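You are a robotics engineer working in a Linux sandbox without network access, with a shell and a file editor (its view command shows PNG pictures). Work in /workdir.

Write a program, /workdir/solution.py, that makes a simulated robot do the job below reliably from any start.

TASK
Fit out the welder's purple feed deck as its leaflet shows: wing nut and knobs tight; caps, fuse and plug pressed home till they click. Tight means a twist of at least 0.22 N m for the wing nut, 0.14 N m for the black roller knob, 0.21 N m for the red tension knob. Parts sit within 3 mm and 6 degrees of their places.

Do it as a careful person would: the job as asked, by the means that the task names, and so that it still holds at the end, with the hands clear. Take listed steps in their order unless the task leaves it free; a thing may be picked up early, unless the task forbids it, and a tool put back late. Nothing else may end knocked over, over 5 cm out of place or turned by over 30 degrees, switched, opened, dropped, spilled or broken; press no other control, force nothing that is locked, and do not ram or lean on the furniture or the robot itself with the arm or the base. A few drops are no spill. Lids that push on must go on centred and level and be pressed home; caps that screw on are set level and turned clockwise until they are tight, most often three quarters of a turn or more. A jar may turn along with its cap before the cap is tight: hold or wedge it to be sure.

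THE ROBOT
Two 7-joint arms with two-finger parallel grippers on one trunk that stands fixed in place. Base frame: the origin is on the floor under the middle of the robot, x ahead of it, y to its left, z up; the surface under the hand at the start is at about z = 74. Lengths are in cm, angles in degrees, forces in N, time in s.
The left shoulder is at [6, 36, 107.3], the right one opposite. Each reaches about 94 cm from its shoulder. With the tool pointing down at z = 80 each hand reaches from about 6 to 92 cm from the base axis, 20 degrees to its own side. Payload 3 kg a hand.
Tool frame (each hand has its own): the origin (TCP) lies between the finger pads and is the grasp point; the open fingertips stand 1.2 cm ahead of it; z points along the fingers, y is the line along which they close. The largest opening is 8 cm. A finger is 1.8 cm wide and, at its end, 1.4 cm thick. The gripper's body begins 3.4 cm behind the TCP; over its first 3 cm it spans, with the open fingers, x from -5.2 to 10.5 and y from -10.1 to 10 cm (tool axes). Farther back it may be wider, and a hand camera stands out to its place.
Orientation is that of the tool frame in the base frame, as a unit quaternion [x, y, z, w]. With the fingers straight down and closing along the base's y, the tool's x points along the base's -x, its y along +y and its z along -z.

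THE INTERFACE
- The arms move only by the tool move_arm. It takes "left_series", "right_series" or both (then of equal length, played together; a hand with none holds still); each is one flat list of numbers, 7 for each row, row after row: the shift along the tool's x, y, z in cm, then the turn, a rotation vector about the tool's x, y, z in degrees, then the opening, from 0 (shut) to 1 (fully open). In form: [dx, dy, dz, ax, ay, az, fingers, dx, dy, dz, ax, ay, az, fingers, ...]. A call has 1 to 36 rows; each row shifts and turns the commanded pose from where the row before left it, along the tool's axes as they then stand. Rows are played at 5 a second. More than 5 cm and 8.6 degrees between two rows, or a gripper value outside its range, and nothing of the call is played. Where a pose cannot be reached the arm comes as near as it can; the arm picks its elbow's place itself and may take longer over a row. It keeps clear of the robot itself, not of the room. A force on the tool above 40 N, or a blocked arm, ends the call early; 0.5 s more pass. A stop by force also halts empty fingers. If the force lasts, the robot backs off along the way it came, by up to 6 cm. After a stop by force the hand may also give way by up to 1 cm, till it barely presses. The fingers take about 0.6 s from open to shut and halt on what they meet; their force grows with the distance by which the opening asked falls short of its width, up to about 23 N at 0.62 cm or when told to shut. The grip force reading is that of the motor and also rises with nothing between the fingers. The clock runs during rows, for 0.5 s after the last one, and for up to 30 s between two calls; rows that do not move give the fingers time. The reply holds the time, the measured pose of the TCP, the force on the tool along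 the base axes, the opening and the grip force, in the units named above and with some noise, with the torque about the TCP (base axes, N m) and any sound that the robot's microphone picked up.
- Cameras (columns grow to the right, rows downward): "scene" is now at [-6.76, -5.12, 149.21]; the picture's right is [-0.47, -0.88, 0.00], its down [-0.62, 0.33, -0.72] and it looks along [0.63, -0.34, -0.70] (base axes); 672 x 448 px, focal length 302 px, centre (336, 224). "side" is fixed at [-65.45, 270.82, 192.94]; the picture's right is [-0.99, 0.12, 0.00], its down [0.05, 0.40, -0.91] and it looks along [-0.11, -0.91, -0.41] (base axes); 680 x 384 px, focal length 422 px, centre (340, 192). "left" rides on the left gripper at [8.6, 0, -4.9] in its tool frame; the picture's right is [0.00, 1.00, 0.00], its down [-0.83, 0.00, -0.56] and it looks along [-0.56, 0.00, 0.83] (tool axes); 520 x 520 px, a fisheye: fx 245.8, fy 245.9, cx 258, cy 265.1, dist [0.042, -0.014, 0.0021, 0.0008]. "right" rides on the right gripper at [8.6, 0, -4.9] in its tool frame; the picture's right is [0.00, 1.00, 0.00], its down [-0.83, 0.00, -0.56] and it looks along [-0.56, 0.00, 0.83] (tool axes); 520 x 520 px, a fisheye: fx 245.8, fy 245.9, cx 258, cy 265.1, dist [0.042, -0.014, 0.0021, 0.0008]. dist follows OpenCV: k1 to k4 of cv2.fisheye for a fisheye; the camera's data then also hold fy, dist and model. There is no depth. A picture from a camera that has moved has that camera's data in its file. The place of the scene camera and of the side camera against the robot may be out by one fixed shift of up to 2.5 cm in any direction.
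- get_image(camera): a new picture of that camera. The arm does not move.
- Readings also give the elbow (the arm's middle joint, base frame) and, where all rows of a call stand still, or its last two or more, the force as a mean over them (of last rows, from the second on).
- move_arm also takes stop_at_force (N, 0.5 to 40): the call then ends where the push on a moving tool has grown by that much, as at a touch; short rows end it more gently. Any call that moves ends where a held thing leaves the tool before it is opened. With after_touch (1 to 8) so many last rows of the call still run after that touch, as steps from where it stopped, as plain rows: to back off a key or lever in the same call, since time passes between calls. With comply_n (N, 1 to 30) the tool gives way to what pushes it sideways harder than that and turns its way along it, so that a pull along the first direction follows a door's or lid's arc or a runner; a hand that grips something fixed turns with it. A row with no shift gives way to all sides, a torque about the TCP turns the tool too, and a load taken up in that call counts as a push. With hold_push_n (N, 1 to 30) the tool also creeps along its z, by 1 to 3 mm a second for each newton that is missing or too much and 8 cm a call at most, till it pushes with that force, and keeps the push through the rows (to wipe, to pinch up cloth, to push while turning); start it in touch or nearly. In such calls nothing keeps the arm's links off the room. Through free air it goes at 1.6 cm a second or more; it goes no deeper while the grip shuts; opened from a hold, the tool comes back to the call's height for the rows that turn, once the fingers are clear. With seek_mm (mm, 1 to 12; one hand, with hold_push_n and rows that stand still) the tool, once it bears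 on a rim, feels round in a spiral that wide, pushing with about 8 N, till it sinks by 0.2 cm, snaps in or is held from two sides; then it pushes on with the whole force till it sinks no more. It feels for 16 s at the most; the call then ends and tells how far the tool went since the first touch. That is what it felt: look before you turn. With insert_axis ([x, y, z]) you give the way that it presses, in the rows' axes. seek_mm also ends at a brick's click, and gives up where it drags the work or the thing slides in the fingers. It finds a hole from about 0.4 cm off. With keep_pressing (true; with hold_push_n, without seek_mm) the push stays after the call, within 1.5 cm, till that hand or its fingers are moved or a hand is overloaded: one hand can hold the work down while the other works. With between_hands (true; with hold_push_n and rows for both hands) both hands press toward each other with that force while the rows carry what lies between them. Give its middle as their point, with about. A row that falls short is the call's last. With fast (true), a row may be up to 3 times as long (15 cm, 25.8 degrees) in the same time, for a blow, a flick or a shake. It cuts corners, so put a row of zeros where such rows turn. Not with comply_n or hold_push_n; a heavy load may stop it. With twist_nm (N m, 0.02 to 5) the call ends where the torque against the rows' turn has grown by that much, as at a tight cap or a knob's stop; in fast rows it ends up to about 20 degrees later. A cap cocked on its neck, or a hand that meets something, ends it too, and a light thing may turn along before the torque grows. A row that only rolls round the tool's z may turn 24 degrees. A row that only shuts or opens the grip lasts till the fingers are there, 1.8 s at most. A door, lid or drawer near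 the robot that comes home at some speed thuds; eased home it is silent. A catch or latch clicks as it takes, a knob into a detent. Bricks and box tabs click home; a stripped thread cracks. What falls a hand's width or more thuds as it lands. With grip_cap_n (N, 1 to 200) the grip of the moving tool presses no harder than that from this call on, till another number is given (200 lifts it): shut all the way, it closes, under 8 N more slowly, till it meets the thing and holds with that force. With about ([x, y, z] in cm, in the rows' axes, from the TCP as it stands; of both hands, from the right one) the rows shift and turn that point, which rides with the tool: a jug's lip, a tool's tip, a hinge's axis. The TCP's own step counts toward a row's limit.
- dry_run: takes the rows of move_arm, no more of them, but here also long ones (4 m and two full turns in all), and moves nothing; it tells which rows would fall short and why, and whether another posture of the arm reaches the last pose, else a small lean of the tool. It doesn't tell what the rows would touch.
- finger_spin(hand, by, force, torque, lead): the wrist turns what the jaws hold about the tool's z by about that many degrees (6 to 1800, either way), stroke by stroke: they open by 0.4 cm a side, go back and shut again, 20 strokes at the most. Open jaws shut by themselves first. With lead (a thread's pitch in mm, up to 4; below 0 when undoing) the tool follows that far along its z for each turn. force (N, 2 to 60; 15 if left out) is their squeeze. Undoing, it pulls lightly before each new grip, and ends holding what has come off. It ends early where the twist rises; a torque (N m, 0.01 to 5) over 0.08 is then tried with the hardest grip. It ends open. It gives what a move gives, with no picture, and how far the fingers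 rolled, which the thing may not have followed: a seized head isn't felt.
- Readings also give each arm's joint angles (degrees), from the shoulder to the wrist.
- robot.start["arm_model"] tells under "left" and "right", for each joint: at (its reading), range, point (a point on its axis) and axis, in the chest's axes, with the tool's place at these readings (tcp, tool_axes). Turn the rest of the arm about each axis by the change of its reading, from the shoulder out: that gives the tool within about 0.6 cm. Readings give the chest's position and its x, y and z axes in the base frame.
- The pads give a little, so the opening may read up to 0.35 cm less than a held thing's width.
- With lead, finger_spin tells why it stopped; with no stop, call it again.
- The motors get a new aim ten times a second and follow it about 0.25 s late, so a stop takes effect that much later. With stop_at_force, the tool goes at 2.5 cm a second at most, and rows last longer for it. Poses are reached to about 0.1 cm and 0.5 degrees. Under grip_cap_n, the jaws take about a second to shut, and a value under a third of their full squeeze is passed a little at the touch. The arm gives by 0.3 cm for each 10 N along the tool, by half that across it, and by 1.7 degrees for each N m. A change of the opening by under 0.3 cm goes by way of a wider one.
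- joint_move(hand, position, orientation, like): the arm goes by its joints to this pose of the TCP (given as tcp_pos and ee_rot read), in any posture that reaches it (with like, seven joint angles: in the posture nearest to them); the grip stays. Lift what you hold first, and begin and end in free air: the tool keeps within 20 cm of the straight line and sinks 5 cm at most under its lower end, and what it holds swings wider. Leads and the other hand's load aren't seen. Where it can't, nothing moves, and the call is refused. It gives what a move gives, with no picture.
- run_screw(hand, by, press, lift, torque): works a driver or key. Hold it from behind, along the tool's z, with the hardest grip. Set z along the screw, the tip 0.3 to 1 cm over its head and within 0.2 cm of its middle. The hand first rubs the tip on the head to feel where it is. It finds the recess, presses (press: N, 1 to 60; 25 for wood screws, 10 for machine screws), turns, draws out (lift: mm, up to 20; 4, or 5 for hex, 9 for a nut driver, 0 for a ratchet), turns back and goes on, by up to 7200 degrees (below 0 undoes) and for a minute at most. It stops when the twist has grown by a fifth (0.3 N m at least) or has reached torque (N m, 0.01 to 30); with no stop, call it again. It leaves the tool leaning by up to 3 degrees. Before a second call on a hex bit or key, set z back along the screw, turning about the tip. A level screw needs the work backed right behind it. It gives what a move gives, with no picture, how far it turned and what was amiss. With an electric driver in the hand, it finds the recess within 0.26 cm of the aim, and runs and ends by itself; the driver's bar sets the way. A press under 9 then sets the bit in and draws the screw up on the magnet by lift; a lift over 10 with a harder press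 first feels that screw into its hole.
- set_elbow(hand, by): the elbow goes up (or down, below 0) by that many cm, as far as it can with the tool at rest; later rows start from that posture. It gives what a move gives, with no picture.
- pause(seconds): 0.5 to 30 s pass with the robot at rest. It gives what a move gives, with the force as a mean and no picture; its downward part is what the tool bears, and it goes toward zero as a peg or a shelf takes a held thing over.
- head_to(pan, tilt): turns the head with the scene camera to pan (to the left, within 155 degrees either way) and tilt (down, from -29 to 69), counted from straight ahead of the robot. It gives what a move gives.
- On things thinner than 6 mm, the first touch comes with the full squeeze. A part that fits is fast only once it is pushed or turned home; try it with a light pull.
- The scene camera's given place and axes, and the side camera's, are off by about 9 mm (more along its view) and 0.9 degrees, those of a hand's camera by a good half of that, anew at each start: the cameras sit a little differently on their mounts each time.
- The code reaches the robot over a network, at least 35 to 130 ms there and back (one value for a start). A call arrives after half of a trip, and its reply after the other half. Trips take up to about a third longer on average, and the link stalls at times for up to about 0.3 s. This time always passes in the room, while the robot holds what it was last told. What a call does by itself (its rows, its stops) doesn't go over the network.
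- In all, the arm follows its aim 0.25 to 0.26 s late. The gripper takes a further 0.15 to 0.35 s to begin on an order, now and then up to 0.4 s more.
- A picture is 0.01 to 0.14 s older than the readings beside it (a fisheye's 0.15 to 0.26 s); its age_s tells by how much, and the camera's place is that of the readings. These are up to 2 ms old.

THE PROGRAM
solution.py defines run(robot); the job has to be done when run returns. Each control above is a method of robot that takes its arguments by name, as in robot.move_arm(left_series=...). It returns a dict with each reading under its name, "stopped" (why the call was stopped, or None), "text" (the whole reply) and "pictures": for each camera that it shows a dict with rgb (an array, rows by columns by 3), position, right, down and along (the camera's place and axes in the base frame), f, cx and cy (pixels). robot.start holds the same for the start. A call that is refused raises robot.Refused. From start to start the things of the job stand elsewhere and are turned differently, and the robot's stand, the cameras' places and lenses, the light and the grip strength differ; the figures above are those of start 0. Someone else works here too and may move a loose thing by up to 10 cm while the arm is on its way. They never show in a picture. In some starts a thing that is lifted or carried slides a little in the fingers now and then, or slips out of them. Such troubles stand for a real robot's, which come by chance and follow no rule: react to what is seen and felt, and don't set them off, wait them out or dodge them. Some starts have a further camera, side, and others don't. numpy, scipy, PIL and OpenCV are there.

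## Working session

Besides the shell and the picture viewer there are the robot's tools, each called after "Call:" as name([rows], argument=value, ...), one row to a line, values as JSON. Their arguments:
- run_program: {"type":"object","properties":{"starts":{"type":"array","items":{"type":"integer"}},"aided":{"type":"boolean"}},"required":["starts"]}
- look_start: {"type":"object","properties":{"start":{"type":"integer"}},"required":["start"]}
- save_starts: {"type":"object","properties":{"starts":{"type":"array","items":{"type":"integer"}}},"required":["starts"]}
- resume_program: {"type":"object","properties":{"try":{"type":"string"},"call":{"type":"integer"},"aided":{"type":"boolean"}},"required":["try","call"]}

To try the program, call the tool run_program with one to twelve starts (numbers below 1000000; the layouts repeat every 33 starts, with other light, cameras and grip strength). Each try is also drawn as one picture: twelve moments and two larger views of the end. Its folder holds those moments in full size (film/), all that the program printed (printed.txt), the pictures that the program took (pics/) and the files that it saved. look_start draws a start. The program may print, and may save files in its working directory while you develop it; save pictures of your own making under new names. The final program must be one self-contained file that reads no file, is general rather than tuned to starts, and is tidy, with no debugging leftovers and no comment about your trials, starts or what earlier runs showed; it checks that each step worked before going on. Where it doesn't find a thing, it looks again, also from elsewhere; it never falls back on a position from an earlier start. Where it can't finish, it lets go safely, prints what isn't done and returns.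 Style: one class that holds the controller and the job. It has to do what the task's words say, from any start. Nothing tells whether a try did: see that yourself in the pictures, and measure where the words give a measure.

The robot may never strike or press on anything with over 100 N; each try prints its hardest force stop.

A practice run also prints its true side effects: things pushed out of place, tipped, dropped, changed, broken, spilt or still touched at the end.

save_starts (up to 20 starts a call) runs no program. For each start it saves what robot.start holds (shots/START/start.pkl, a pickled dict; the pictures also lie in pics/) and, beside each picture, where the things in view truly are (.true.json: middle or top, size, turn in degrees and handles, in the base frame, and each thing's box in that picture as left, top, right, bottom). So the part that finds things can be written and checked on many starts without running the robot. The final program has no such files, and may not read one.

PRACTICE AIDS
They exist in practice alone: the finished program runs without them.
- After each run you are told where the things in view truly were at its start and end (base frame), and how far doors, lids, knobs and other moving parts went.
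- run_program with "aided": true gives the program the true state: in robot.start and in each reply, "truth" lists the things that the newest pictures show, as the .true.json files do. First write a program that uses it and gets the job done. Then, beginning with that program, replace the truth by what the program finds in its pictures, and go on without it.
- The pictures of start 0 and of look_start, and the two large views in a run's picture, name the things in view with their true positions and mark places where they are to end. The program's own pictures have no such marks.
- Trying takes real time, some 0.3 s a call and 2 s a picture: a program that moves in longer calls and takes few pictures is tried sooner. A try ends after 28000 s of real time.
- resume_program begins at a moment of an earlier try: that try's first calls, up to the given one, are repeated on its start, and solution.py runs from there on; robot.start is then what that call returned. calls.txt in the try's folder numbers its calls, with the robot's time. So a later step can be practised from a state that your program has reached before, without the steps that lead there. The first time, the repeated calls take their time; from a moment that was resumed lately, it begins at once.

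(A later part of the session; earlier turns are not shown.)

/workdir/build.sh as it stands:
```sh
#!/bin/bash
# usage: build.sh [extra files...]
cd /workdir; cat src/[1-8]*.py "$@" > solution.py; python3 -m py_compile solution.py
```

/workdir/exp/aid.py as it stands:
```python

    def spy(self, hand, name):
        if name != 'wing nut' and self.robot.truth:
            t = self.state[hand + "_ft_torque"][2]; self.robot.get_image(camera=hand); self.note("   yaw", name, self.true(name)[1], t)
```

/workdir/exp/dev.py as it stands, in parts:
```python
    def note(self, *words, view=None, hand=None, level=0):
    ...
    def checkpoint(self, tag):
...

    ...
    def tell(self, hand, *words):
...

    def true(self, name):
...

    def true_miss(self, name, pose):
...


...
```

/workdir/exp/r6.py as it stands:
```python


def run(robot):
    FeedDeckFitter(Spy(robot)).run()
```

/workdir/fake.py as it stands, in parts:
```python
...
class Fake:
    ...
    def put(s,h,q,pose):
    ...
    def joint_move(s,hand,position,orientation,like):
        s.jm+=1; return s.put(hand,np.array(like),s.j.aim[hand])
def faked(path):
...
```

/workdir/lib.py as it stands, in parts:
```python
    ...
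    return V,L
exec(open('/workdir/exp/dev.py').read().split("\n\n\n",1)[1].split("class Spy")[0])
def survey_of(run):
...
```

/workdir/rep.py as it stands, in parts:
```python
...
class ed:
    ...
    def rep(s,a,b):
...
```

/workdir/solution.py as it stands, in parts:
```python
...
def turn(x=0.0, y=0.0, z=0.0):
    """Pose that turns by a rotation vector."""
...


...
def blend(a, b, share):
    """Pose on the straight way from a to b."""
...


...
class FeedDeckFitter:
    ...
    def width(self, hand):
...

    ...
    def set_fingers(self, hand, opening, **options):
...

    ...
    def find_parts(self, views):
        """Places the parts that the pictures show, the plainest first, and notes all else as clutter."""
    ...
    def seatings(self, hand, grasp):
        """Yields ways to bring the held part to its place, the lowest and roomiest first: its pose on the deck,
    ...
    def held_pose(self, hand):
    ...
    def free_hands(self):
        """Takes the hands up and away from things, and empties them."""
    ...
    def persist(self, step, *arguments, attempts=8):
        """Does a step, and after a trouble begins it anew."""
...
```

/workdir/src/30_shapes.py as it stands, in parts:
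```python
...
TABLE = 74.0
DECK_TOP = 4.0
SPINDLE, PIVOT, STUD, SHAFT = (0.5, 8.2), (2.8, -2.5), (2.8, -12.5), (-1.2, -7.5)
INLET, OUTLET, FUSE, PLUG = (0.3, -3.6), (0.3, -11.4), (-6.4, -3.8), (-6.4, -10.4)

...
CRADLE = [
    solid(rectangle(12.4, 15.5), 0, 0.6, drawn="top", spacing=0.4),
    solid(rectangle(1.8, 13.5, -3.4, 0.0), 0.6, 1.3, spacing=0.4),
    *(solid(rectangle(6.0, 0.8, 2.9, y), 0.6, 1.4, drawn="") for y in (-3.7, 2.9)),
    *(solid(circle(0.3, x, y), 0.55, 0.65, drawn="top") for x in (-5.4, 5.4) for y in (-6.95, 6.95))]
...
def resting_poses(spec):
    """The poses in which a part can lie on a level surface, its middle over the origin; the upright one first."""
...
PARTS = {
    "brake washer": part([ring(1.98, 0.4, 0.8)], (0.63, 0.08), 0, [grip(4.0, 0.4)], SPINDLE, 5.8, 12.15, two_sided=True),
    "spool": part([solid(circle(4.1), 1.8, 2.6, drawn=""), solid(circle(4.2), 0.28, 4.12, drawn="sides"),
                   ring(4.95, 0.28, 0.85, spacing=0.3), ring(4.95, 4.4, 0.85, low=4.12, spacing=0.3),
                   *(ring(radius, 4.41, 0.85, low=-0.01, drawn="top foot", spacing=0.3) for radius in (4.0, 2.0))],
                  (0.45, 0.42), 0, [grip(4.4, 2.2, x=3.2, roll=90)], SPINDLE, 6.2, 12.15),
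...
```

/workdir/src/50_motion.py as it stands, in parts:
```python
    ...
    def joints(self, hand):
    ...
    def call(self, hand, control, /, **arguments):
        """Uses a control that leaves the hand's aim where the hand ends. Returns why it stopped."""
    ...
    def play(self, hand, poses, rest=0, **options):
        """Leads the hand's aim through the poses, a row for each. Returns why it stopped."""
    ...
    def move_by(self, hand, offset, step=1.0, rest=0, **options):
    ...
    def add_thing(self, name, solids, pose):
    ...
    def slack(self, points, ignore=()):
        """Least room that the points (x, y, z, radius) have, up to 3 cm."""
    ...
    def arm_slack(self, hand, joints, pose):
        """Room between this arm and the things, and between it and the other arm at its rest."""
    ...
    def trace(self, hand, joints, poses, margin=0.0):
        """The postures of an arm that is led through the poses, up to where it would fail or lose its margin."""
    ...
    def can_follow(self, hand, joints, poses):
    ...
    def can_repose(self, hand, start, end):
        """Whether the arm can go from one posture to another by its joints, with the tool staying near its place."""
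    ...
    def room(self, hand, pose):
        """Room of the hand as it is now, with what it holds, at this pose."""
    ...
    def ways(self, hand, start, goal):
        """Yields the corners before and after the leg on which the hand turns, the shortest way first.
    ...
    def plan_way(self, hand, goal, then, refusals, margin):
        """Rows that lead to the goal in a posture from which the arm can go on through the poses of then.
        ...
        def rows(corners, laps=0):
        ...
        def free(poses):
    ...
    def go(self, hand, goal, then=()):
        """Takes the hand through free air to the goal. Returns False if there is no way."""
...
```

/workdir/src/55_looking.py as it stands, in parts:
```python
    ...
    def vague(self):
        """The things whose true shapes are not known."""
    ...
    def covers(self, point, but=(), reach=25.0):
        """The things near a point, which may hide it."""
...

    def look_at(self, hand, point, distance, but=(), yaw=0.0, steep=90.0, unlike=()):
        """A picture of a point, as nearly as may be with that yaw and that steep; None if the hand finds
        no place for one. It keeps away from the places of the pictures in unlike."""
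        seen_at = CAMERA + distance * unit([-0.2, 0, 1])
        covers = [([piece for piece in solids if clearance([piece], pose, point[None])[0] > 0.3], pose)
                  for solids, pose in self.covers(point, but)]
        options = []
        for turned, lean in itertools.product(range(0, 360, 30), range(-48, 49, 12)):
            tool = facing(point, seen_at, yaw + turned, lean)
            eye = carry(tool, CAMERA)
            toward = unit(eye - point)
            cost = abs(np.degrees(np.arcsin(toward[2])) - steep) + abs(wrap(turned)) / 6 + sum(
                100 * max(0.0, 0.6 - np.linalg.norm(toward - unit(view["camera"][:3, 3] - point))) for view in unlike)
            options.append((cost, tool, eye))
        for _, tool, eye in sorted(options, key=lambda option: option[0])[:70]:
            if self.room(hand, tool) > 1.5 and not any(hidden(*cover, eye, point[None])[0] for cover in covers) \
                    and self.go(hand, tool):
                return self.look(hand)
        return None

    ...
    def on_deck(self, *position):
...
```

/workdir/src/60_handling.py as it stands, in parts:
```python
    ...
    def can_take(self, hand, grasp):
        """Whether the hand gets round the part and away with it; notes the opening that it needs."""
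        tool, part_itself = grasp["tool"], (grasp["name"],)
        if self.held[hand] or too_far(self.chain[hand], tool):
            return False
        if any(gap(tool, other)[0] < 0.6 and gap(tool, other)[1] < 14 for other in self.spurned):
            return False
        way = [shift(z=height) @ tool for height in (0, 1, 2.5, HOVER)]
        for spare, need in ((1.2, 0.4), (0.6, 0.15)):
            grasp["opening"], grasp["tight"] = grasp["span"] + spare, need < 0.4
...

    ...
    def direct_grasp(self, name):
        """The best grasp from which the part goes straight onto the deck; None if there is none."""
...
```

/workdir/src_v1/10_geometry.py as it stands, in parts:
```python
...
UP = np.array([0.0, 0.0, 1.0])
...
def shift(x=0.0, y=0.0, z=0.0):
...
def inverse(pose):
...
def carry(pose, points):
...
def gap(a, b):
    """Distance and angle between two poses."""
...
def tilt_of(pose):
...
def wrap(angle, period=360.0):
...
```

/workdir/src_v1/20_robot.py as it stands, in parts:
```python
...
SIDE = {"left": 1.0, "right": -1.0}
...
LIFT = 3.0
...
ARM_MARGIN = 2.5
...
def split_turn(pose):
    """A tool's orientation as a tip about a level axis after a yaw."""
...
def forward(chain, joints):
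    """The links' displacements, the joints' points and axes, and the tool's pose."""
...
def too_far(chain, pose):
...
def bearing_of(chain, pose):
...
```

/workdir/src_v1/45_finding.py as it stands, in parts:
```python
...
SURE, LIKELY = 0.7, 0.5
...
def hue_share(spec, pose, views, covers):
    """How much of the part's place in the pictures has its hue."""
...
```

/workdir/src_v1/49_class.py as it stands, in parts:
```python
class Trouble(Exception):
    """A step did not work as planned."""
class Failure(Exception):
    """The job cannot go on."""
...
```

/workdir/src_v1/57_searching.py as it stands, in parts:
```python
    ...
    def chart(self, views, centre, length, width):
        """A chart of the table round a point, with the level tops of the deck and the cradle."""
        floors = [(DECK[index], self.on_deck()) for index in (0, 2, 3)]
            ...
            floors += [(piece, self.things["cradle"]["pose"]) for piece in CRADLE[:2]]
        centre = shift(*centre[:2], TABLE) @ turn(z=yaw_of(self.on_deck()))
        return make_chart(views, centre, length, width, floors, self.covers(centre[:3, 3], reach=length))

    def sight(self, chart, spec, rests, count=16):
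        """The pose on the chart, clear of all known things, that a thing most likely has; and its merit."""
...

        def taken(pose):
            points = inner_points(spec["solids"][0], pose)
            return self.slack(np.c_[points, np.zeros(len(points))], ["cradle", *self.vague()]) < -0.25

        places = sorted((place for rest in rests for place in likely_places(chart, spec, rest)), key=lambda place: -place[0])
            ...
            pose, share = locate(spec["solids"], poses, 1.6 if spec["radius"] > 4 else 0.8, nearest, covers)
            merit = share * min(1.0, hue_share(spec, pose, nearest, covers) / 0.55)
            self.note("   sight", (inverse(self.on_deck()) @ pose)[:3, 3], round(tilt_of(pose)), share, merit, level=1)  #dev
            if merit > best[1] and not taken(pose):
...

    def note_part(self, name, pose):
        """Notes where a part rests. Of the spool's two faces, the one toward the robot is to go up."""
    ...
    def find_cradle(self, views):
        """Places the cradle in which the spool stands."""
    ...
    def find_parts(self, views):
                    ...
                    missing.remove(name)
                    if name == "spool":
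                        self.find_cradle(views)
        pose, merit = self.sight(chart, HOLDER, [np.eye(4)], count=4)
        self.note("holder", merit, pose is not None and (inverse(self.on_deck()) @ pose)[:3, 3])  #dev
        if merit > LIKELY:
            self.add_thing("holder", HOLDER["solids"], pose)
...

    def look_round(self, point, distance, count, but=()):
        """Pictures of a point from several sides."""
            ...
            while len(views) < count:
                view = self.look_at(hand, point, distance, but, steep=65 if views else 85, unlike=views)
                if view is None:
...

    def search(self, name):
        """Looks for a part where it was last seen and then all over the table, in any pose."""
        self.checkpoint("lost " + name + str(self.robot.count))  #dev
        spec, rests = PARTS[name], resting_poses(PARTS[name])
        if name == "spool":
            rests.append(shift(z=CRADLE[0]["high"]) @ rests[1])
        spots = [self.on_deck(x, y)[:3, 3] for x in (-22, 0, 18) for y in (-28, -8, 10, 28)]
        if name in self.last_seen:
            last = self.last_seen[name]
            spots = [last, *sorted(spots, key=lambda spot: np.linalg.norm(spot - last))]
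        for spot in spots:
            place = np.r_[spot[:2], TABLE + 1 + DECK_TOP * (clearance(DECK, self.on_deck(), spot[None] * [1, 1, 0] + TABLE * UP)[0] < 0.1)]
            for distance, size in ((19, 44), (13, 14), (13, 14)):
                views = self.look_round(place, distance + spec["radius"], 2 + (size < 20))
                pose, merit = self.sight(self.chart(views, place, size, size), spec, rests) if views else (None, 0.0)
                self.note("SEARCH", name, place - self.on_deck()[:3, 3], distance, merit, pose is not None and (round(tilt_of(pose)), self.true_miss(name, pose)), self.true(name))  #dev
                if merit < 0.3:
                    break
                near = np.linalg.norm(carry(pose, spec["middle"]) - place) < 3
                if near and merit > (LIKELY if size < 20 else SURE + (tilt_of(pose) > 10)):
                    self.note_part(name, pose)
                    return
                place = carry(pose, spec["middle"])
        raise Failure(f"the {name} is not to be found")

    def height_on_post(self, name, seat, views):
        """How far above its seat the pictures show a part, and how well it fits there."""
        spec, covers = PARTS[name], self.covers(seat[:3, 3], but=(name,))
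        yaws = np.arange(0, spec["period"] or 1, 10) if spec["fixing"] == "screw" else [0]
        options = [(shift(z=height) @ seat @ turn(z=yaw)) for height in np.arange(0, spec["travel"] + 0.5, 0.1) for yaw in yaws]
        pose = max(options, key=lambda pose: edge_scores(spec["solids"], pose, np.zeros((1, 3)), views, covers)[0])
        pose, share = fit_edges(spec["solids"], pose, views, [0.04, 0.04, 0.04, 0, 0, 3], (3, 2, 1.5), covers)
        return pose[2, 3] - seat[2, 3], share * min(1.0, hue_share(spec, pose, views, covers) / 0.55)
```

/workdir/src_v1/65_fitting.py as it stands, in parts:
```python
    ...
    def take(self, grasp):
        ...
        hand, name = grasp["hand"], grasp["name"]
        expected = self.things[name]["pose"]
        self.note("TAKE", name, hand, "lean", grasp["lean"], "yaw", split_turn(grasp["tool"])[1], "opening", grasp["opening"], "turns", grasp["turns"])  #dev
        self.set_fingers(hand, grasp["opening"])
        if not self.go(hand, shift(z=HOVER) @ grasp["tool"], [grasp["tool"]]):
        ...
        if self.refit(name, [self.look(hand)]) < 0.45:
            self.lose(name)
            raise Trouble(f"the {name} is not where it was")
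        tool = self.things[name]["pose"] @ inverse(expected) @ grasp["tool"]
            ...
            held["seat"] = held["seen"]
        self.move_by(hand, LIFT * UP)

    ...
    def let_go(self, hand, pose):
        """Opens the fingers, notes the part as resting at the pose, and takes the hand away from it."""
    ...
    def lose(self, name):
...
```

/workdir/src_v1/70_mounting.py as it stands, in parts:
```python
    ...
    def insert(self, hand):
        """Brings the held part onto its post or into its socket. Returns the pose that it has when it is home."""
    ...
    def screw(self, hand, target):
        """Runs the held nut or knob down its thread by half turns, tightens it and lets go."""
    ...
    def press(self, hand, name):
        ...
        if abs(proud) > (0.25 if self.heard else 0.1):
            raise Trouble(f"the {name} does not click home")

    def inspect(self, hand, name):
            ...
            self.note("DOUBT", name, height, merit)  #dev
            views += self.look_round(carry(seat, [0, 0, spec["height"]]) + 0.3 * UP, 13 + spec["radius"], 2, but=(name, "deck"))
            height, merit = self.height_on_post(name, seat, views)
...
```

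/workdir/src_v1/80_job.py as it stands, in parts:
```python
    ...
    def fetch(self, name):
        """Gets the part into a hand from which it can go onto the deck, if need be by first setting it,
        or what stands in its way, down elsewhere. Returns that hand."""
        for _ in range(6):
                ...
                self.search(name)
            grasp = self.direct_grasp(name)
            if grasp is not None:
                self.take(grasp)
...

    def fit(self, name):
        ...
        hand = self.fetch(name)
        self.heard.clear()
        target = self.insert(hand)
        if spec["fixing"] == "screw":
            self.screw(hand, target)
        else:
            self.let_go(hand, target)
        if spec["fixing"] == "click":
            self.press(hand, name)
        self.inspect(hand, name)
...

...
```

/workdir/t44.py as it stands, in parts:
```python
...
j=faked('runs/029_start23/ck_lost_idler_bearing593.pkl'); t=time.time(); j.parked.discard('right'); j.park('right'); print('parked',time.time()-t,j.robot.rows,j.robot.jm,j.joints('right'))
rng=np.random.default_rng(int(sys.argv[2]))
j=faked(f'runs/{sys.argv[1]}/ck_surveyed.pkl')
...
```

```bash
cd /workdir && sed -n '/def trace/,$p' src/50_motion.py
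```

```text
    def trace(self, hand, joints, poses, margin=0.0):
        """The postures of an arm that is led through the poses, up to where it would fail or lose its margin."""
        postures = [joints]
        for pose in poses:
            joints = solve_joints(self.chain[hand], joints, pose)
            if joints is None or np.abs(joints - postures[-1]).max() > 25 or self.arm_slack(hand, joints, pose) < margin:
                break
            postures.append(joints)
        return postures

    def can_follow(self, hand, joints, poses):
        return len(self.trace(hand, joints, poses)) > len(poses)

    def postures(self, hand, pose):
        """Yields postures that reach the pose and keep clear, the plainest first."""
        chain, side = self.chain[hand], SIDE[hand]
        if too_far(chain, pose):
            return
        bearing = bearing_of(chain, pose)
        roll = wrap(side * (split_turn(pose)[1] - bearing) + 45) - 45
        far = np.hypot(*wrist_reach(chain, pose)[:2])
        joints = np.array([-side * bearing, far - 40, 0, 215 - 1.7 * far, 0, 55, roll])
        cramped = []
        for swivel in (0, 20, 40, 60, -20, -40):
            found = solve_joints(chain, joints, pose, -side * swivel, rounds=30)
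            slack = -1 if found is None else self.arm_slack(hand, found, pose)
            if slack >= ARM_MARGIN:
                yield found
            elif slack >= 0:
                cramped.append(found)
        yield from cramped

    def can_repose(self, hand, start, end):
        """Whether the arm can go from one posture to another by its joints, with the tool staying near its place."""
        place = forward(self.chain[hand], start)[3][:3, 3]
        for share in np.linspace(0.1, 0.9, 5 + int(np.abs(end - start).max() / 15)):
            between = start + share * (end - start)
            tool = forward(self.chain[hand], between)[3]
            if tool[2, 3] < place[2] - 4 or np.linalg.norm(tool[:3, 3] - place) > 17 \
                    or self.arm_slack(hand, between, tool) < -0.5 or self.room(hand, tool) < 1.2:
                return False
        return True

    def room(self, hand, pose):
        """Room of the hand as it is now, with what it holds, at this pose."""
        return self.hand_slack(pose, self.width(hand), load=self.load(hand))

    def ways(self, hand, start, goal):
        """Yields the corners before and after the leg on which the hand turns, the shortest way first.
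        With each bump into something the low ways are given up."""
        def raised(pose, height):
            return shift(z=max(0.0, TABLE + height - pose[2, 3])) @ pose

        def at_hub(pose):
            moved = shift(*(self.hub[hand] - pose[:3, 3])) @ pose
            swing = bearing_of(self.chain[hand], moved) - bearing_of(self.chain[hand], pose)
            return shift(*self.hub[hand]) @ turn(z=swing) @ shift(*-pose[:3, 3]) @ pose

        if not self.bumps:
            yield [start], [goal]
        for height in (9, 13, 18, 24)[self.bumps:]:
            if self.bumps or TABLE + height > min(start[2, 3], goal[2, 3]):
                yield [start, raised(start, height)], [raised(goal, height), goal]
        for height in (0, 13, 20):
            yield [start, raised(start, height), at_hub(start)], [at_hub(goal), raised(goal, height), goal]

    def plan_way(self, hand, goal, then, refusals, margin):
        """Rows that lead to the goal in a posture from which the arm can go on through the poses of then.

        Returns the rows before a change of posture, that posture (or None) and the rows after it; or None.
        For each of the robot's refusals one change of posture is passed over.
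        """
        def rows(corners, laps=0):
            legs = [way_poses(a, b, laps) for a, b in zip(corners, corners[1:]) if laps or max(gap(a, b)) > 0.01]
            return [pose for leg in legs for pose in leg + leg[-1:]]

        def free(poses):
            for a, b in zip(poses, poses[1:]):
                for pose in way_poses(a, b, step=1.5):
                    need = min(1.2, *(room + 0.15 * np.hypot(*(pose - end)[:2, 3]) - 0.1 for end, room in ends))
                    if self.room(hand, pose) < need:
                        return False
            return True

        chain, start, now = self.chain[hand], self.aim[hand], self.joints(hand)
        ends = [(pose, self.room(hand, pose)) for pose in (start, goal)]
        finals = [joints for joints in self.postures(hand, goal) if self.can_follow(hand, joints, then)]
        if not finals or ends[1][1] < 0:
            return None
        margin = min(margin, self.arm_slack(hand, now, start) - 0.3, max(0.0, self.arm_slack(hand, finals[0], goal) - 0.3))
        fallback = None
        for before, after in self.ways(hand, start, goal):
            swing = SIDE[hand] * (finals[0][6] - now[6]) + bearing_of(chain, after[0]) - bearing_of(chain, before[-1])
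            laps = round((swing - wrap(split_turn(after[0])[1] - split_turn(before[-1])[1])) / 360)
            poses = [start, *rows(before)]
            corner = len(poses) - 1
            poses += rows([before[-1], after[0]], laps) + rows(after)
            if not free(poses):
                continue
            onward = self.trace(hand, now, poses[1:], margin)
            direct = len(onward) == len(poses) and self.can_follow(hand, onward[-1], then)
            for final in finals[:3]:
                if direct and np.linalg.norm(forward(chain, final)[1][3] - forward(chain, onward[-1])[1][3]) < 9:
                    return poses[1:], None, []
                wanted = dict(zip(range(len(poses))[::-1], self.trace(hand, final, poses[-2::-1], margin)))
                shared = sorted((index for index in wanted if index < len(onward)), key=lambda index: abs(index - corner))
                index = next((index for index in shared[::4] if self.can_repose(hand, onward[index], wanted[index])), None)
                if index is not None:
                    refusals -= 1
                    if refusals < 0:
                        return poses[1:index + 1], wanted[index], poses[index + 1:]
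                    break
            if direct and fallback is None:
                fallback = poses[1:], None, []
        return fallback

    def go(self, hand, goal, then=()):
        """Takes the hand through free air to the goal. Returns False if there is no way."""
        self.park(OTHER[hand])
        return self.travel(hand, goal, then)

    def park(self, hand):
        """Takes the hand out of the other one's way."""
        if hand not in self.parked:
            if not any(self.travel(hand, tool_pose(place, yaw)) for place in PARKING[hand] for yaw in (0, -60 * SIDE[hand])):
                raise Trouble(f"the {hand} arm finds no way to its rest")
            self.parked.add(hand)
            self.note_rest(hand)

    def travel(self, hand, goal, then=()):
        for refusals in range(4):
            plan = self.plan_way(hand, goal, then, refusals, ARM_MARGIN) or self.plan_way(hand, goal, then, refusals, 0.0)
            if plan is None:
                break
            self.parked.discard(hand)
            first, posture, second = plan
            stopped = self.play(hand, first)
            if posture is not None and not stopped:
                pose = shift(*-self.offset[hand]) @ self.aim[hand]
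                try:
                    stopped = self.call(hand, "joint_move", hand=hand, position=pose[:3, 3].tolist(), like=posture.tolist(),
                                        orientation=Rotation.from_matrix(pose[:3, :3]).as_quat().tolist())
                except self.robot.Refused:
                    self.note("REFUSED joint_move", self.joints(hand), posture)  #dev
                    continue
            stopped = stopped or self.play(hand, second)
            if stopped:
                self.bumps += 1
                raise Trouble(f"the {hand} arm was stopped on its way ({stopped})")
            return True
        return False
```

```bash
cd /workdir && cat > /tmp/e3.py <<'EOF'
import sys; sys.path.insert(0,'/workdir')
from rep import ed
with ed('src/50_motion.py') as f:
    f.between('    def can_repose(self','    def room(self','''    def can_repose(self, hand, start, end):
        """Whether the arm can go from one posture to another by its joints, with the tool staying near the straight way."""
        a, b = (forward(self.chain[hand], joints)[3][:3, 3] for joints in (start, end))
        for share in np.linspace(0.07, 0.93, 5 + int(np.abs(end - start).max() / 15 + np.linalg.norm(b - a) / 3)):
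            between = start + share * (end - start)
            tool = forward(self.chain[hand], between)[3]
            if tool[2, 3] < min(a[2], b[2]) - 4 or np.linalg.norm(tool[:3, 3] - a - share * (b - a)) > 17 \\
                    or self.arm_slack(hand, between, tool) < -0.5 or self.room(hand, tool) < 1.2:
                return False
        return True

''')
    f.between('    def plan_way(self','        def rows(corners','''    def plans(self, hand, goal, then, margin):
        """Yields plans that lead to the goal in a posture from which the arm can go on through the poses of then:
        the rows before a move by the joints, the posture to which that leads (or None), and the poses from there on."""
''')
    f.rep('''ends[1][1] < 0:
            return None
''','''ends[1][1] < 0:
            return
''')
    f.between('        fallback = None\n        for before','    def go(self','''        drifting, leaps = [], []
        for before, after in self.ways(hand, start, goal):
            swing = SIDE[hand] * (finals[0][6] - now[6]) + bearing_of(chain, after[0]) - bearing_of(chain, before[-1])
            laps = round((swing - wrap(split_turn(after[0])[1] - split_turn(before[-1])[1])) / 360)
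            poses = [start, *rows(before), *rows([before[-1], after[0]], laps), *rows(after)]
            if not free(poses):
                continue
            corner, landing = len(rows(before)), len(poses) - 1 - len(rows(after))
            onward = self.trace(hand, now, poses[1:], margin)
            direct = len(onward) == len(poses) and self.can_follow(hand, onward[-1], then)
            for final in finals[:3]:
                drift = np.linalg.norm(forward(chain, final)[1][3] - forward(chain, onward[-1])[1][3]) if direct else np.inf
                if drift < 9:
                    yield poses[1:], None, [goal]
                elif drift < 18:
                    drifting.append((poses[1:], None, [goal]))
                wanted = dict(zip(range(len(poses))[::-1], self.trace(hand, final, poses[-2::-1], margin)))
                shared = sorted((index for index in wanted if index < len(onward)), key=lambda index: abs(index - corner))
                index = next((index for index in shared[::4] if self.can_repose(hand, onward[index], wanted[index])), None)
                if index is not None:
                    yield poses[1:index + 1], wanted[index], poses[index:]
                    break
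                first, last = min(corner, len(onward) - 1), max(landing, min(wanted))
                leaps.append((onward[first], (poses[1:first + 1], wanted[last], poses[last:])))
        yield from drifting
        yield from (plan for joints, plan in leaps[::-1] if self.can_repose(hand, joints, plan[1]))

''')
    f.between('            plan = self.plan_way(','            if stopped:\n                self.bumps','''            plans = itertools.chain(self.plans(hand, goal, then, ARM_MARGIN), self.plans(hand, goal, then, 0.0))
            plan = next(itertools.islice(plans, refusals, None), None)
            if plan is None:
                break
            self.parked.discard(hand)
            first, posture, (landing, *second) = plan
            stopped = self.play(hand, first)
            if posture is not None and not stopped:
                if gap(landing, self.aim[hand])[0] > 2:  #dev
                    self.note("LEAP", self.joints(hand), posture, landing[:3, 3])  #dev
                pose = shift(*-self.offset[hand]) @ landing
                try:
                    stopped = self.call(hand, "joint_move", hand=hand, position=pose[:3, 3].tolist(), like=posture.tolist(),
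                                        orientation=Rotation.from_matrix(pose[:3, :3]).as_quat().tolist())
                except self.robot.Refused:
                    self.note("REFUSED joint_move", self.joints(hand), posture)  #dev
                    continue
            stopped = stopped or self.play(hand, second)
''')
EOF
python3 /tmp/e3.py && ./build.sh exp/aid.py exp/dev.py exp/r6.py && python3 - <<'EOF'
import sys; sys.path.insert(0,'/workdir')
from rep import ed
with ed('fake.py') as f:
    f.rep("s.jm+=1; return s.put(hand,np.array(like),s.j.aim[hand])","p=shift(*position+s.j.offset[hand]); p[:3,:3]=Rotation.from_quat(orientation).as_matrix(); s.jm+=1+100*(gap(p,s.j.aim[hand])[0]>2); return s.put(hand,np.array(like),p)")
EOF
(timeout 400 python3 t44.py 029_start23 0 > /tmp/a.txt 2>&1 & timeout 400 python3 t44.py 029_start22 2 > /tmp/b.txt 2>&1; wait); cat /tmp/a.txt /tmp/b.txt
```

```text
parked 0.20591521263122559 17 1 [ -5.96 -50.44   3.11 154.11   2.47  76.3   -4.54]
[  4.94 -16.58   1.  ] rrr 0.6s rows 61 jm 1 0
[-29.62 -34.81   1.  ] rrr 0.9s rows 50 jm 102 0
[15.17 29.72  1.  ] lll 0.4s rows 74 jm 1 0
[ 3.18 16.52  1.  ] rrr 0.8s rows 115 jm 2 0
[-0.47 31.33  1.  ] lll 0.9s rows 80 jm 3 0
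[ 15.32 -35.8    1.  ] rr 0.7s rows 83 jm 1 0
[ 17.73 -33.58   1.  ] rrr 2.3s rows 144 jm 103 8
[ 10.32 -23.35   1.  ] rrr 0.4s rows 47 jm 2 8
[18.06  2.99  1.  ] rrr 0.5s rows 94 jm 2 8
[-14.62  -5.57   1.  ] rrr 0.4s rows 42 jm 3 8
[-30.36 -27.05   1.  ] rrr 1.2s rows 44 jm 202 8
[ 6.9 10.6  5. ] rrr 0.3s rows 46 jm 1 8
[25.84 34.62  1.  ] lll 0.6s rows 86 jm 1 8
[ 7.76 10.83  5.  ] rrr 0.3s rows 47 jm 1 8
[ 7.93 -8.    5.  ] rrr 0.3s rows 45 jm 1 8
[-24.16  15.95   1.  ] rrr 0.3s rows 46 jm 3 8
[-3.82 28.04  1.  ] lll 0.5s rows 79 jm 2 8
[ 22.17 -10.24   5.  ] rrr 0.3s rows 67 jm 1 8
[-9.29 28.1   1.  ] lll 2.4s rows 93 jm 1 8
[-18.82   8.87   1.  ] rrr 0.3s rows 45 jm 2 8
[-27.13  23.95   1.  ] lll 0.3s rows 45 jm 2 8
parked 0.19651055335998535 17 1 [ -5.96 -50.44   3.11 154.11   2.47  76.3   -4.54]
[-16.83 -14.51   1.  ] rrr 0.7s rows 58 jm 3 0
[ 15.23 -29.38   1.  ] rrr 0.5s rows 90 jm 3 0
[ 2.81 16.46  1.  ] rrr 0.6s rows 83 jm 2 0
[-21.1  -32.03   1.  ] rrr 0.9s rows 70 jm 2 0
[-16.05  11.34   1.  ] rrr 0.3s rows 46 jm 2 0
[  0.61 -25.2    1.  ] rrr 0.3s rows 46 jm 3 0
[-6.91 12.19  5.  ] rrr 0.4s rows 58 jm 2 0
[-7.48  9.59  5.  ] rrr 1.3s rows 42 jm 202 0
[ -9.29 -22.52   1.  ] rrr 0.3s rows 44 jm 2 0
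[-11.93   0.8    1.  ] rrr 0.6s rows 66 jm 0 0
[19.69 19.84  1.  ] rrr 0.6s rows 97 jm 0 0
[-13.55  30.54   1.  ] lll 0.6s rows 61 jm 1 0
[-4.69 13.95  5.  ] rrr 0.6s rows 63 jm 1 0
[-25.78 -28.47   1.  ] rrr 0.4s rows 55 jm 2 0
[-20.29  27.68   1.  ] lll 0.4s rows 47 jm 4 0
[ 7.43 25.15  1.  ] lll 0.8s rows 86 jm 1 0
[ 5.38 -6.73  5.  ] rrr 0.2s rows 46 jm 1 0
[-2.04  6.73  5.  ] rrr 0.4s rows 49 jm 2 0
[18.   -4.45  1.  ] rrr 0.4s rows 69 jm 2 0
[19.75  8.19  1.  ] rrr 0.6s rows 69 jm 3 0
[16.1  -0.14  1.  ] rrr 0.4s rows 77 jm 1 0
[  8.17 -11.59   5.  ] rrr 0.3s rows 47 jm 1 0
[ -1.68 -20.43   1.  ] rrr 0.3s rows 45 jm 1 0
[-26.16 -33.22   1.  ] rrr 0.7s rows 88 jm 2 0
```

```bash
cd /workdir && cat > /tmp/e4.py <<'EOF'
import sys; sys.path.insert(0,'/workdir')
from rep import ed
with ed('src/50_motion.py') as f:
    f.rep('    def plans(self, hand, goal, then, margin):','    def plans(self, hand, goal, then):')
    f.between('        margin = min(margin, self.arm_slack(hand, now, start)','    def go(self','''        margin = min(self.arm_slack(hand, now, start), max(0.3, self.arm_slack(hand, finals[0], goal))) - 0.3
        leaps = []
        for margin in (min(margin, ARM_MARGIN), min(margin, 0.0)):
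            drifting = []
            for before, after in self.ways(hand, start, goal):
                swing = SIDE[hand] * (finals[0][6] - now[6]) + bearing_of(chain, after[0]) - bearing_of(chain, before[-1])
                laps = round((swing - wrap(split_turn(after[0])[1] - split_turn(before[-1])[1])) / 360)
                poses = [start, *rows(before), *rows([before[-1], after[0]], laps), *rows(after)]
                if not free(poses):
                    continue
                corner, landing = len(rows(before)), len(poses) - 1 - len(rows(after))
                onward = self.trace(hand, now, poses[1:], margin)
                direct = len(onward) == len(poses) and self.can_follow(hand, onward[-1], then)
                for final in finals[:3]:
                    drift = np.linalg.norm(forward(chain, final)[1][3] - forward(chain, onward[-1])[1][3])
                    if direct and drift < 9:
                        yield poses[1:], None, [goal]
                    elif direct and drift < 18:
                        drifting.append((poses[1:], None, [goal]))
                    wanted = dict(zip(range(len(poses))[::-1], self.trace(hand, final, poses[-2::-1], margin)))
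                    shared = sorted((index for index in wanted if index < len(onward)), key=lambda index: abs(index - corner))
                    index = next((index for index in shared[::4] if self.can_repose(hand, onward[index], wanted[index])), None)
                    if index is not None:
                        yield poses[1:index + 1], wanted[index], poses[index:]
                        break
                    first, last = min(corner, len(onward) - 1), max(landing, min(wanted))
                    leaps.append((onward[first], (poses[1:first + 1], wanted[last], poses[last:])))
            yield from drifting
        yield from (plan for joints, plan in leaps[::-1] if self.can_repose(hand, joints, plan[1]))

    def has_failed(self, tool):
        """Whether the hand has met with trouble at about this pose."""
        return any(gap(tool, other)[0] < 0.6 and gap(tool, other)[1] < 14 for other in self.spurned)

''')
    f.rep('''            plans = itertools.chain(self.plans(hand, goal, then, ARM_MARGIN), self.plans(hand, goal, then, 0.0))
            plan = next(itertools.islice(plans, refusals, None), None)
''','''            plan = next(itertools.islice(self.plans(hand, goal, then), refusals, None), None)
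''')
    f.rep('''                self.bumps += 1
''','''                self.bumps += 1
                self.spurned.append(goal)
''')
with ed('src/55_looking.py') as f:
    f.rep('''                    and self.go(hand, tool):''','''                    and not self.has_failed(tool) and self.go(hand, tool):''')
with ed('src/60_handling.py') as f:
    f.rep('''        if self.held[hand] or too_far(self.chain[hand], tool):
            return False
        if any(gap(tool, other)[0] < 0.6 and gap(tool, other)[1] < 14 for other in self.spurned):
            return False
''','''        if self.held[hand] or too_far(self.chain[hand], tool) or self.has_failed(tool):
            return False
''')
with ed('src/30_shapes.py') as f:
    f.rep('''DECK_TOP = 4.0
''','''DECK_TOP = 4.0
TABLE_FRONT = -36.5
''')
with ed('src/57_searching.py') as f:
    f.rep('''        """A chart of the table round a point, with the level tops of the deck and the cradle."""''','''        """A chart of the table round a point, with the level tops of the deck, the cradle and the fitted spool."""''')
    f.rep('''        centre = shift(*centre[:2], TABLE) @ turn''','''        if "spool" in self.mounted:
            floors.append((PARTS["spool"]["solids"][3], self.on_deck() @ PARTS["spool"]["seat"]))
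        centre = shift(*centre[:2], TABLE) @ turn''')
    f.rep('''            return self.slack(np.c_[points, np.zeros(len(points))], ["cradle", *self.vague()]) < -0.25
''','''            return self.slack(np.c_[points, np.zeros(len(points))], ["cradle", *self.vague()]) < -0.25 \\
                or (inverse(self.on_deck()) @ pose)[0, 3] < TABLE_FRONT
''')
    f.rep('''            merit = share * min(1.0, hue_share(spec, pose, nearest, covers) / 0.55)
''','''            merit = share * min(1.0, hue_share(spec, pose, nearest, covers) / 0.55) * min(1.0, len(nearest) / 2)
''')
    f.rep('''                    if name == "spool":
                        self.find_cradle(views)
''','''                    if name == "spool":
                        self.find_cradle(views)
                elif pose is not None:
                    self.last_seen[name] = carry(pose, PARTS[name]["middle"])
''')
    f.rep('''    def look_round(self, point, distance, count, but=()):''','''    def look_round(self, point, distance, count):''')
    f.rep('''distance, but, steep=65''','''distance, steep=65''')
    f.between('    def search(self','    def height_on_post','''    def search(self, name):
        """Looks for a part where it was last seen and then all over the table, in any pose."""
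        self.checkpoint("lost " + name + str(self.robot.count))  #dev
        seat = (self.on_deck() @ PARTS[name]["seat"])[:3, 3]
        last = self.last_seen.get(name, self.on_deck(-12)[:3, 3])
        spots = [seat, *(self.on_deck(x, y)[:3, 3] for x in (-22, 0, 18) for y in (-28, -8, 10, 28))]
        for spot in sorted([last, *spots], key=lambda spot: np.hypot(*(spot - last)[:2]) - 2 * (spot is seat)):
            if self.search_post(name) if spot is seat else self.search_round(name, spot):
                return
        raise Failure(f"the {name} is not to be found")

    def search_round(self, name, spot):
        """Looks for a part within a hand's length of a spot, and more closely at what may be it. Returns whether it is found."""
        spec, rests = PARTS[name], resting_poses(PARTS[name])
        if name == "spool":
            rests.append(shift(z=CRADLE[0]["high"]) @ rests[1])
        place = self.chart([], spot, 0, 0)["points"][0, 0] + UP
        for distance, size in ((19, 44), (13, 14), (13, 14)):
            views = self.look_round(place, distance + spec["radius"], 2 + (size < 20))
            pose, merit = self.sight(self.chart(views, place, size, size), spec, rests) if views else (None, 0.0)
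            self.note("SEARCH", name, place - self.on_deck()[:3, 3], distance, merit, pose is not None and (round(tilt_of(pose)), self.true_miss(name, pose)), self.true(name))  #dev
            if merit < 0.3:
                break
            near, lying = np.linalg.norm(carry(pose, spec["middle"]) - place) < 3, tilt_of(pose) > 10
            if near and merit > (LIKELY + 0.1 * lying if size < 20 else SURE + lying):
                self.note_part(name, pose)
                return True
            place = carry(pose, spec["middle"])
        return False

    def search_post(self, name):
        """Looks for a part on its post or in its socket. Returns whether it is there."""
        spec, seat = PARTS[name], self.on_deck() @ PARTS[name]["seat"]
        views = self.look_round(carry(seat, [0, 0, spec["height"]]), 13 + spec["radius"], 3)
        height, merit = self.height_on_post(name, seat, views)
        self.note("POST", name, height, merit, self.true(name))  #dev
        if merit > LIKELY:
            self.add_thing(name, spec["solids"], shift(z=height) @ seat)
        return merit > LIKELY

    def above_seat(self, name):
        """How far above its seat a part is known to sit; infinite if it is not on its post."""
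        seat = self.on_deck() @ PARTS[name]["seat"]
        off = carry(self.things[name]["pose"], PARTS[name]["middle"]) - carry(seat, PARTS[name]["middle"])
        return off[2] if np.hypot(*off[:2]) < 0.3 and off[2] > -0.2 else np.inf

''')
with ed('src/55_looking.py') as f:
    f.rep('def look_at(self, hand, point, distance, but=(), yaw=0.0, steep=90.0, unlike=()):','def look_at(self, hand, point, distance, steep=90.0, unlike=()):')
    f.rep('''A picture of a point, as nearly as may be with that yaw and that steep; None if the hand finds
        no place for one. It keeps away from the places of the pictures in unlike."""''','''A picture of a point, as nearly as may be that steep; None if the hand finds no place for one.
        It keeps away from the places of the pictures in unlike."""''')
    f.rep('self.covers(point, but)]','self.covers(point)]')
    f.rep('yaw + turned, lean','turned, lean')
with ed('src/65_fitting.py') as f:
    f.rep('''        expected = self.things[name]["pose"]
''','''        expected = self.things[name]["pose"]
        lift = LIFT + max(0.0, PARTS[name]["travel"] - self.above_seat(name))
''')
    f.rep('self.move_by(hand, LIFT * UP)','self.move_by(hand, lift * UP)')
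with ed('src/70_mounting.py') as f:
    f.rep('''carry(seat, [0, 0, spec["height"]]) + 0.3 * UP, 13 + spec["radius"], 2, but=(name, "deck"))''','''carry(seat, [0, 0, spec["height"]]), 13 + spec["radius"], 2)''')
    f.rep('''            raise Trouble(f"the {name} does not click home")''','''            self.lose(name)
            raise Trouble(f"the {name} does not click home")''')
with ed('src/80_job.py') as f:
    f.rep('''down elsewhere. Returns that hand."""''','''down elsewhere. Returns that hand; None if the part is found on its seat."""''')
    f.rep('''            grasp = self.direct_grasp(name)
''','''            if self.above_seat(name) < 0.25 and PARTS[name]["fixing"] != "screw":
                return None
            grasp = self.direct_grasp(name)
''')
    f.between('        self.heard.clear()','        if spec["fixing"] == "click":','''        self.heard.clear()
        if hand is None:
            hand = "right"
        elif spec["fixing"] == "screw":
            self.screw(hand, self.insert(hand))
        else:
            self.let_go(hand, self.insert(hand))
''')
EOF
python3 /tmp/e4.py && grep -n "look_at(" src/*.py
```

```text
src/55_looking.py:22:    def look_at(self, hand, point, distance, steep=90.0, unlike=()):
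src/55_looking.py:127:                taken.append(self.look_at(hand, self.on_deck(*spot, 0.5)[:3, 3], 23))
src/57_searching.py:86:                view = self.look_at(hand, point, distance, steep=65 if views else 85, unlike=views)
src/70_mounting.py:38:            view = self.look_at(hand, self.on_deck(0, 0, 13.5)[:3, 3], 24, steep=70)
```

```bash
cd /workdir && cat > exp/drop.py <<'EOF'

    take0 = take
    def take(self, grasp):
        self.take0(grasp)
        hand, name = grasp["hand"], grasp["name"]
        if not hasattr(self, "rng"):
            self.rng = np.random.default_rng(int(abs(self.on_deck()[0, 3]) * 1000)); self.dropped = set()
        if name in self.dropped: return
        self.dropped.add(name)
        mode = self.rng.choice(["none", "plain", "tilt", "way"], p=[.45, .2, .15, .2])
        if mode == "none" or name == "spool" and mode == "tilt": return
        if mode == "tilt":
            a = self.rng.uniform(0, 6.28); p = self.aim[hand][:3, 3]
            g = shift(*p + UP) @ turn(25 * np.cos(a), 25 * np.sin(a)) @ shift(*-p) @ self.aim[hand]
            if self.room(hand, g) > 1: self.go(hand, g)
        if mode == "way":
            s = next(self.seatings(hand, self.held[hand]), None)
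            if s:
                top = shift(z=PARTS[name]["travel"] + 1.5) @ s["tool"]; share = self.rng.uniform(.15, .9)
                for up in (0, 2, 4, 6, 9, 12):
                    g = shift(z=up) @ blend(self.aim[hand], top, share)
                    if self.room(hand, g) > 1.2 and self.go(hand, g): break
        self.last_seen[name] = carry(self.held_pose(hand), PARTS[name]["middle"]); self.held[hand] = None
        self.set_fingers(hand, self.width(hand) + 1.0); self.play(hand, [], rest=4)
        self.tell(hand, "TESTDROP", name, mode)
        raise Trouble("test drop")

    def run(self):
        needs = {"spool": "brake washer", "spool washer": "spool", "collar": "spool washer", "wing nut": "collar", "black knob": "drive roller", "idler bearing": "pressure arm",
                 "green cap": "pressure arm", "yellow cap": "idler bearing", "red knob": "pressure arm"}
        if "deck" not in self.things:
            self.find_parts(self.persist(self.survey, attempts=3)); self.checkpoint("surveyed")
        for name in PARTS:
            if name in self.mounted or name in needs and needs[name] not in self.mounted: continue
            try:
                self.persist(self.fit, name, attempts=5); self.checkpoint(name)
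            except Failure as failure:
                self.note("FAILURE", name, failure, self.true(name)); print("FAILED", name, failure)
                try: self.free_hands()
                except Trouble: return
        self.persist(self.withdraw, attempts=3)
EOF
python3 - <<'EOF'
s=open('/workdir/exp/dev.py').read()
i=s.index("\n\nNAMES=")
open('/workdir/exp/dev_a.py','w').write(s[:i]); open('/workdir/exp/dev_b.py','w').write(s[i:])
EOF
cat > exp/quiet.py <<'EOF'

    def spy(self, hand, name):
        pass
EOF
./build.sh exp/quiet.py exp/drop.py exp/dev.py exp/r6.py && python3 -m pyflakes solution.py 2>/dev/null; (timeout 300 python3 t44.py 029_start23 0 > /tmp/a.txt 2>&1 & timeout 300 python3 t35.py -1 029_start24 029_start23 029_start22 > /tmp/b.txt 2>&1; wait); cut -c1-100 /tmp/a.txt | head -14;  cat /tmp/b.txt
```

```text
parked 0.19979333877563477 17 1 [ -5.96 -50.44   3.11 154.11   2.47  76.3   -4.54]
[  4.94 -16.58   1.  ] rrr 0.7s rows 61 jm 1 0
[-29.62 -34.81   1.  ] rrr 2.0s rows 50 jm 102 0
[15.17 29.72  1.  ] lll 0.3s rows 74 jm 1 0
[ 3.18 16.52  1.  ] rrr 0.9s rows 115 jm 2 0
[-0.47 31.33  1.  ] lll 1.2s rows 80 jm 3 0
[ 15.32 -35.8    1.  ] rr 0.6s rows 83 jm 1 0
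[ 17.73 -33.58   1.  ] rrr 6.6s rows 144 jm 103 8
[ 10.32 -23.35   1.  ] rrr 0.6s rows 47 jm 2 8
[18.06  2.99  1.  ] rrr 0.8s rows 94 jm 2 8
[-14.62  -5.57   1.  ] rrr 0.6s rows 42 jm 3 8
[-30.36 -27.05   1.  ] rrr 4.3s rows 44 jm 202 8
[ 6.9 10.6  5. ] rrr 0.3s rows 46 jm 1 8
[25.84 34.62  1.  ] lll 1.0s rows 86 jm 1 8
029_start24 43s missing [] low {'fuse': 0.57} off {} [(np.float64(0.8128400435255713), array([ -7.48, -31.03,  -0.01]))]
029_start23 25s missing [] low {'spool': 0.66, 'fuse': 0.54} off {} [(np.float64(0.8778135048231511), array([ -7.52, -31.03,  -0.01]))]
029_start22 24s missing [] low {'spool': 0.63, 'yellow cap': 0.66, 'outlet guide': 0.67} off {} [(np.float64(0.8158192090395481), array([ -7.5 , -31.04,  -0.02]))]
```

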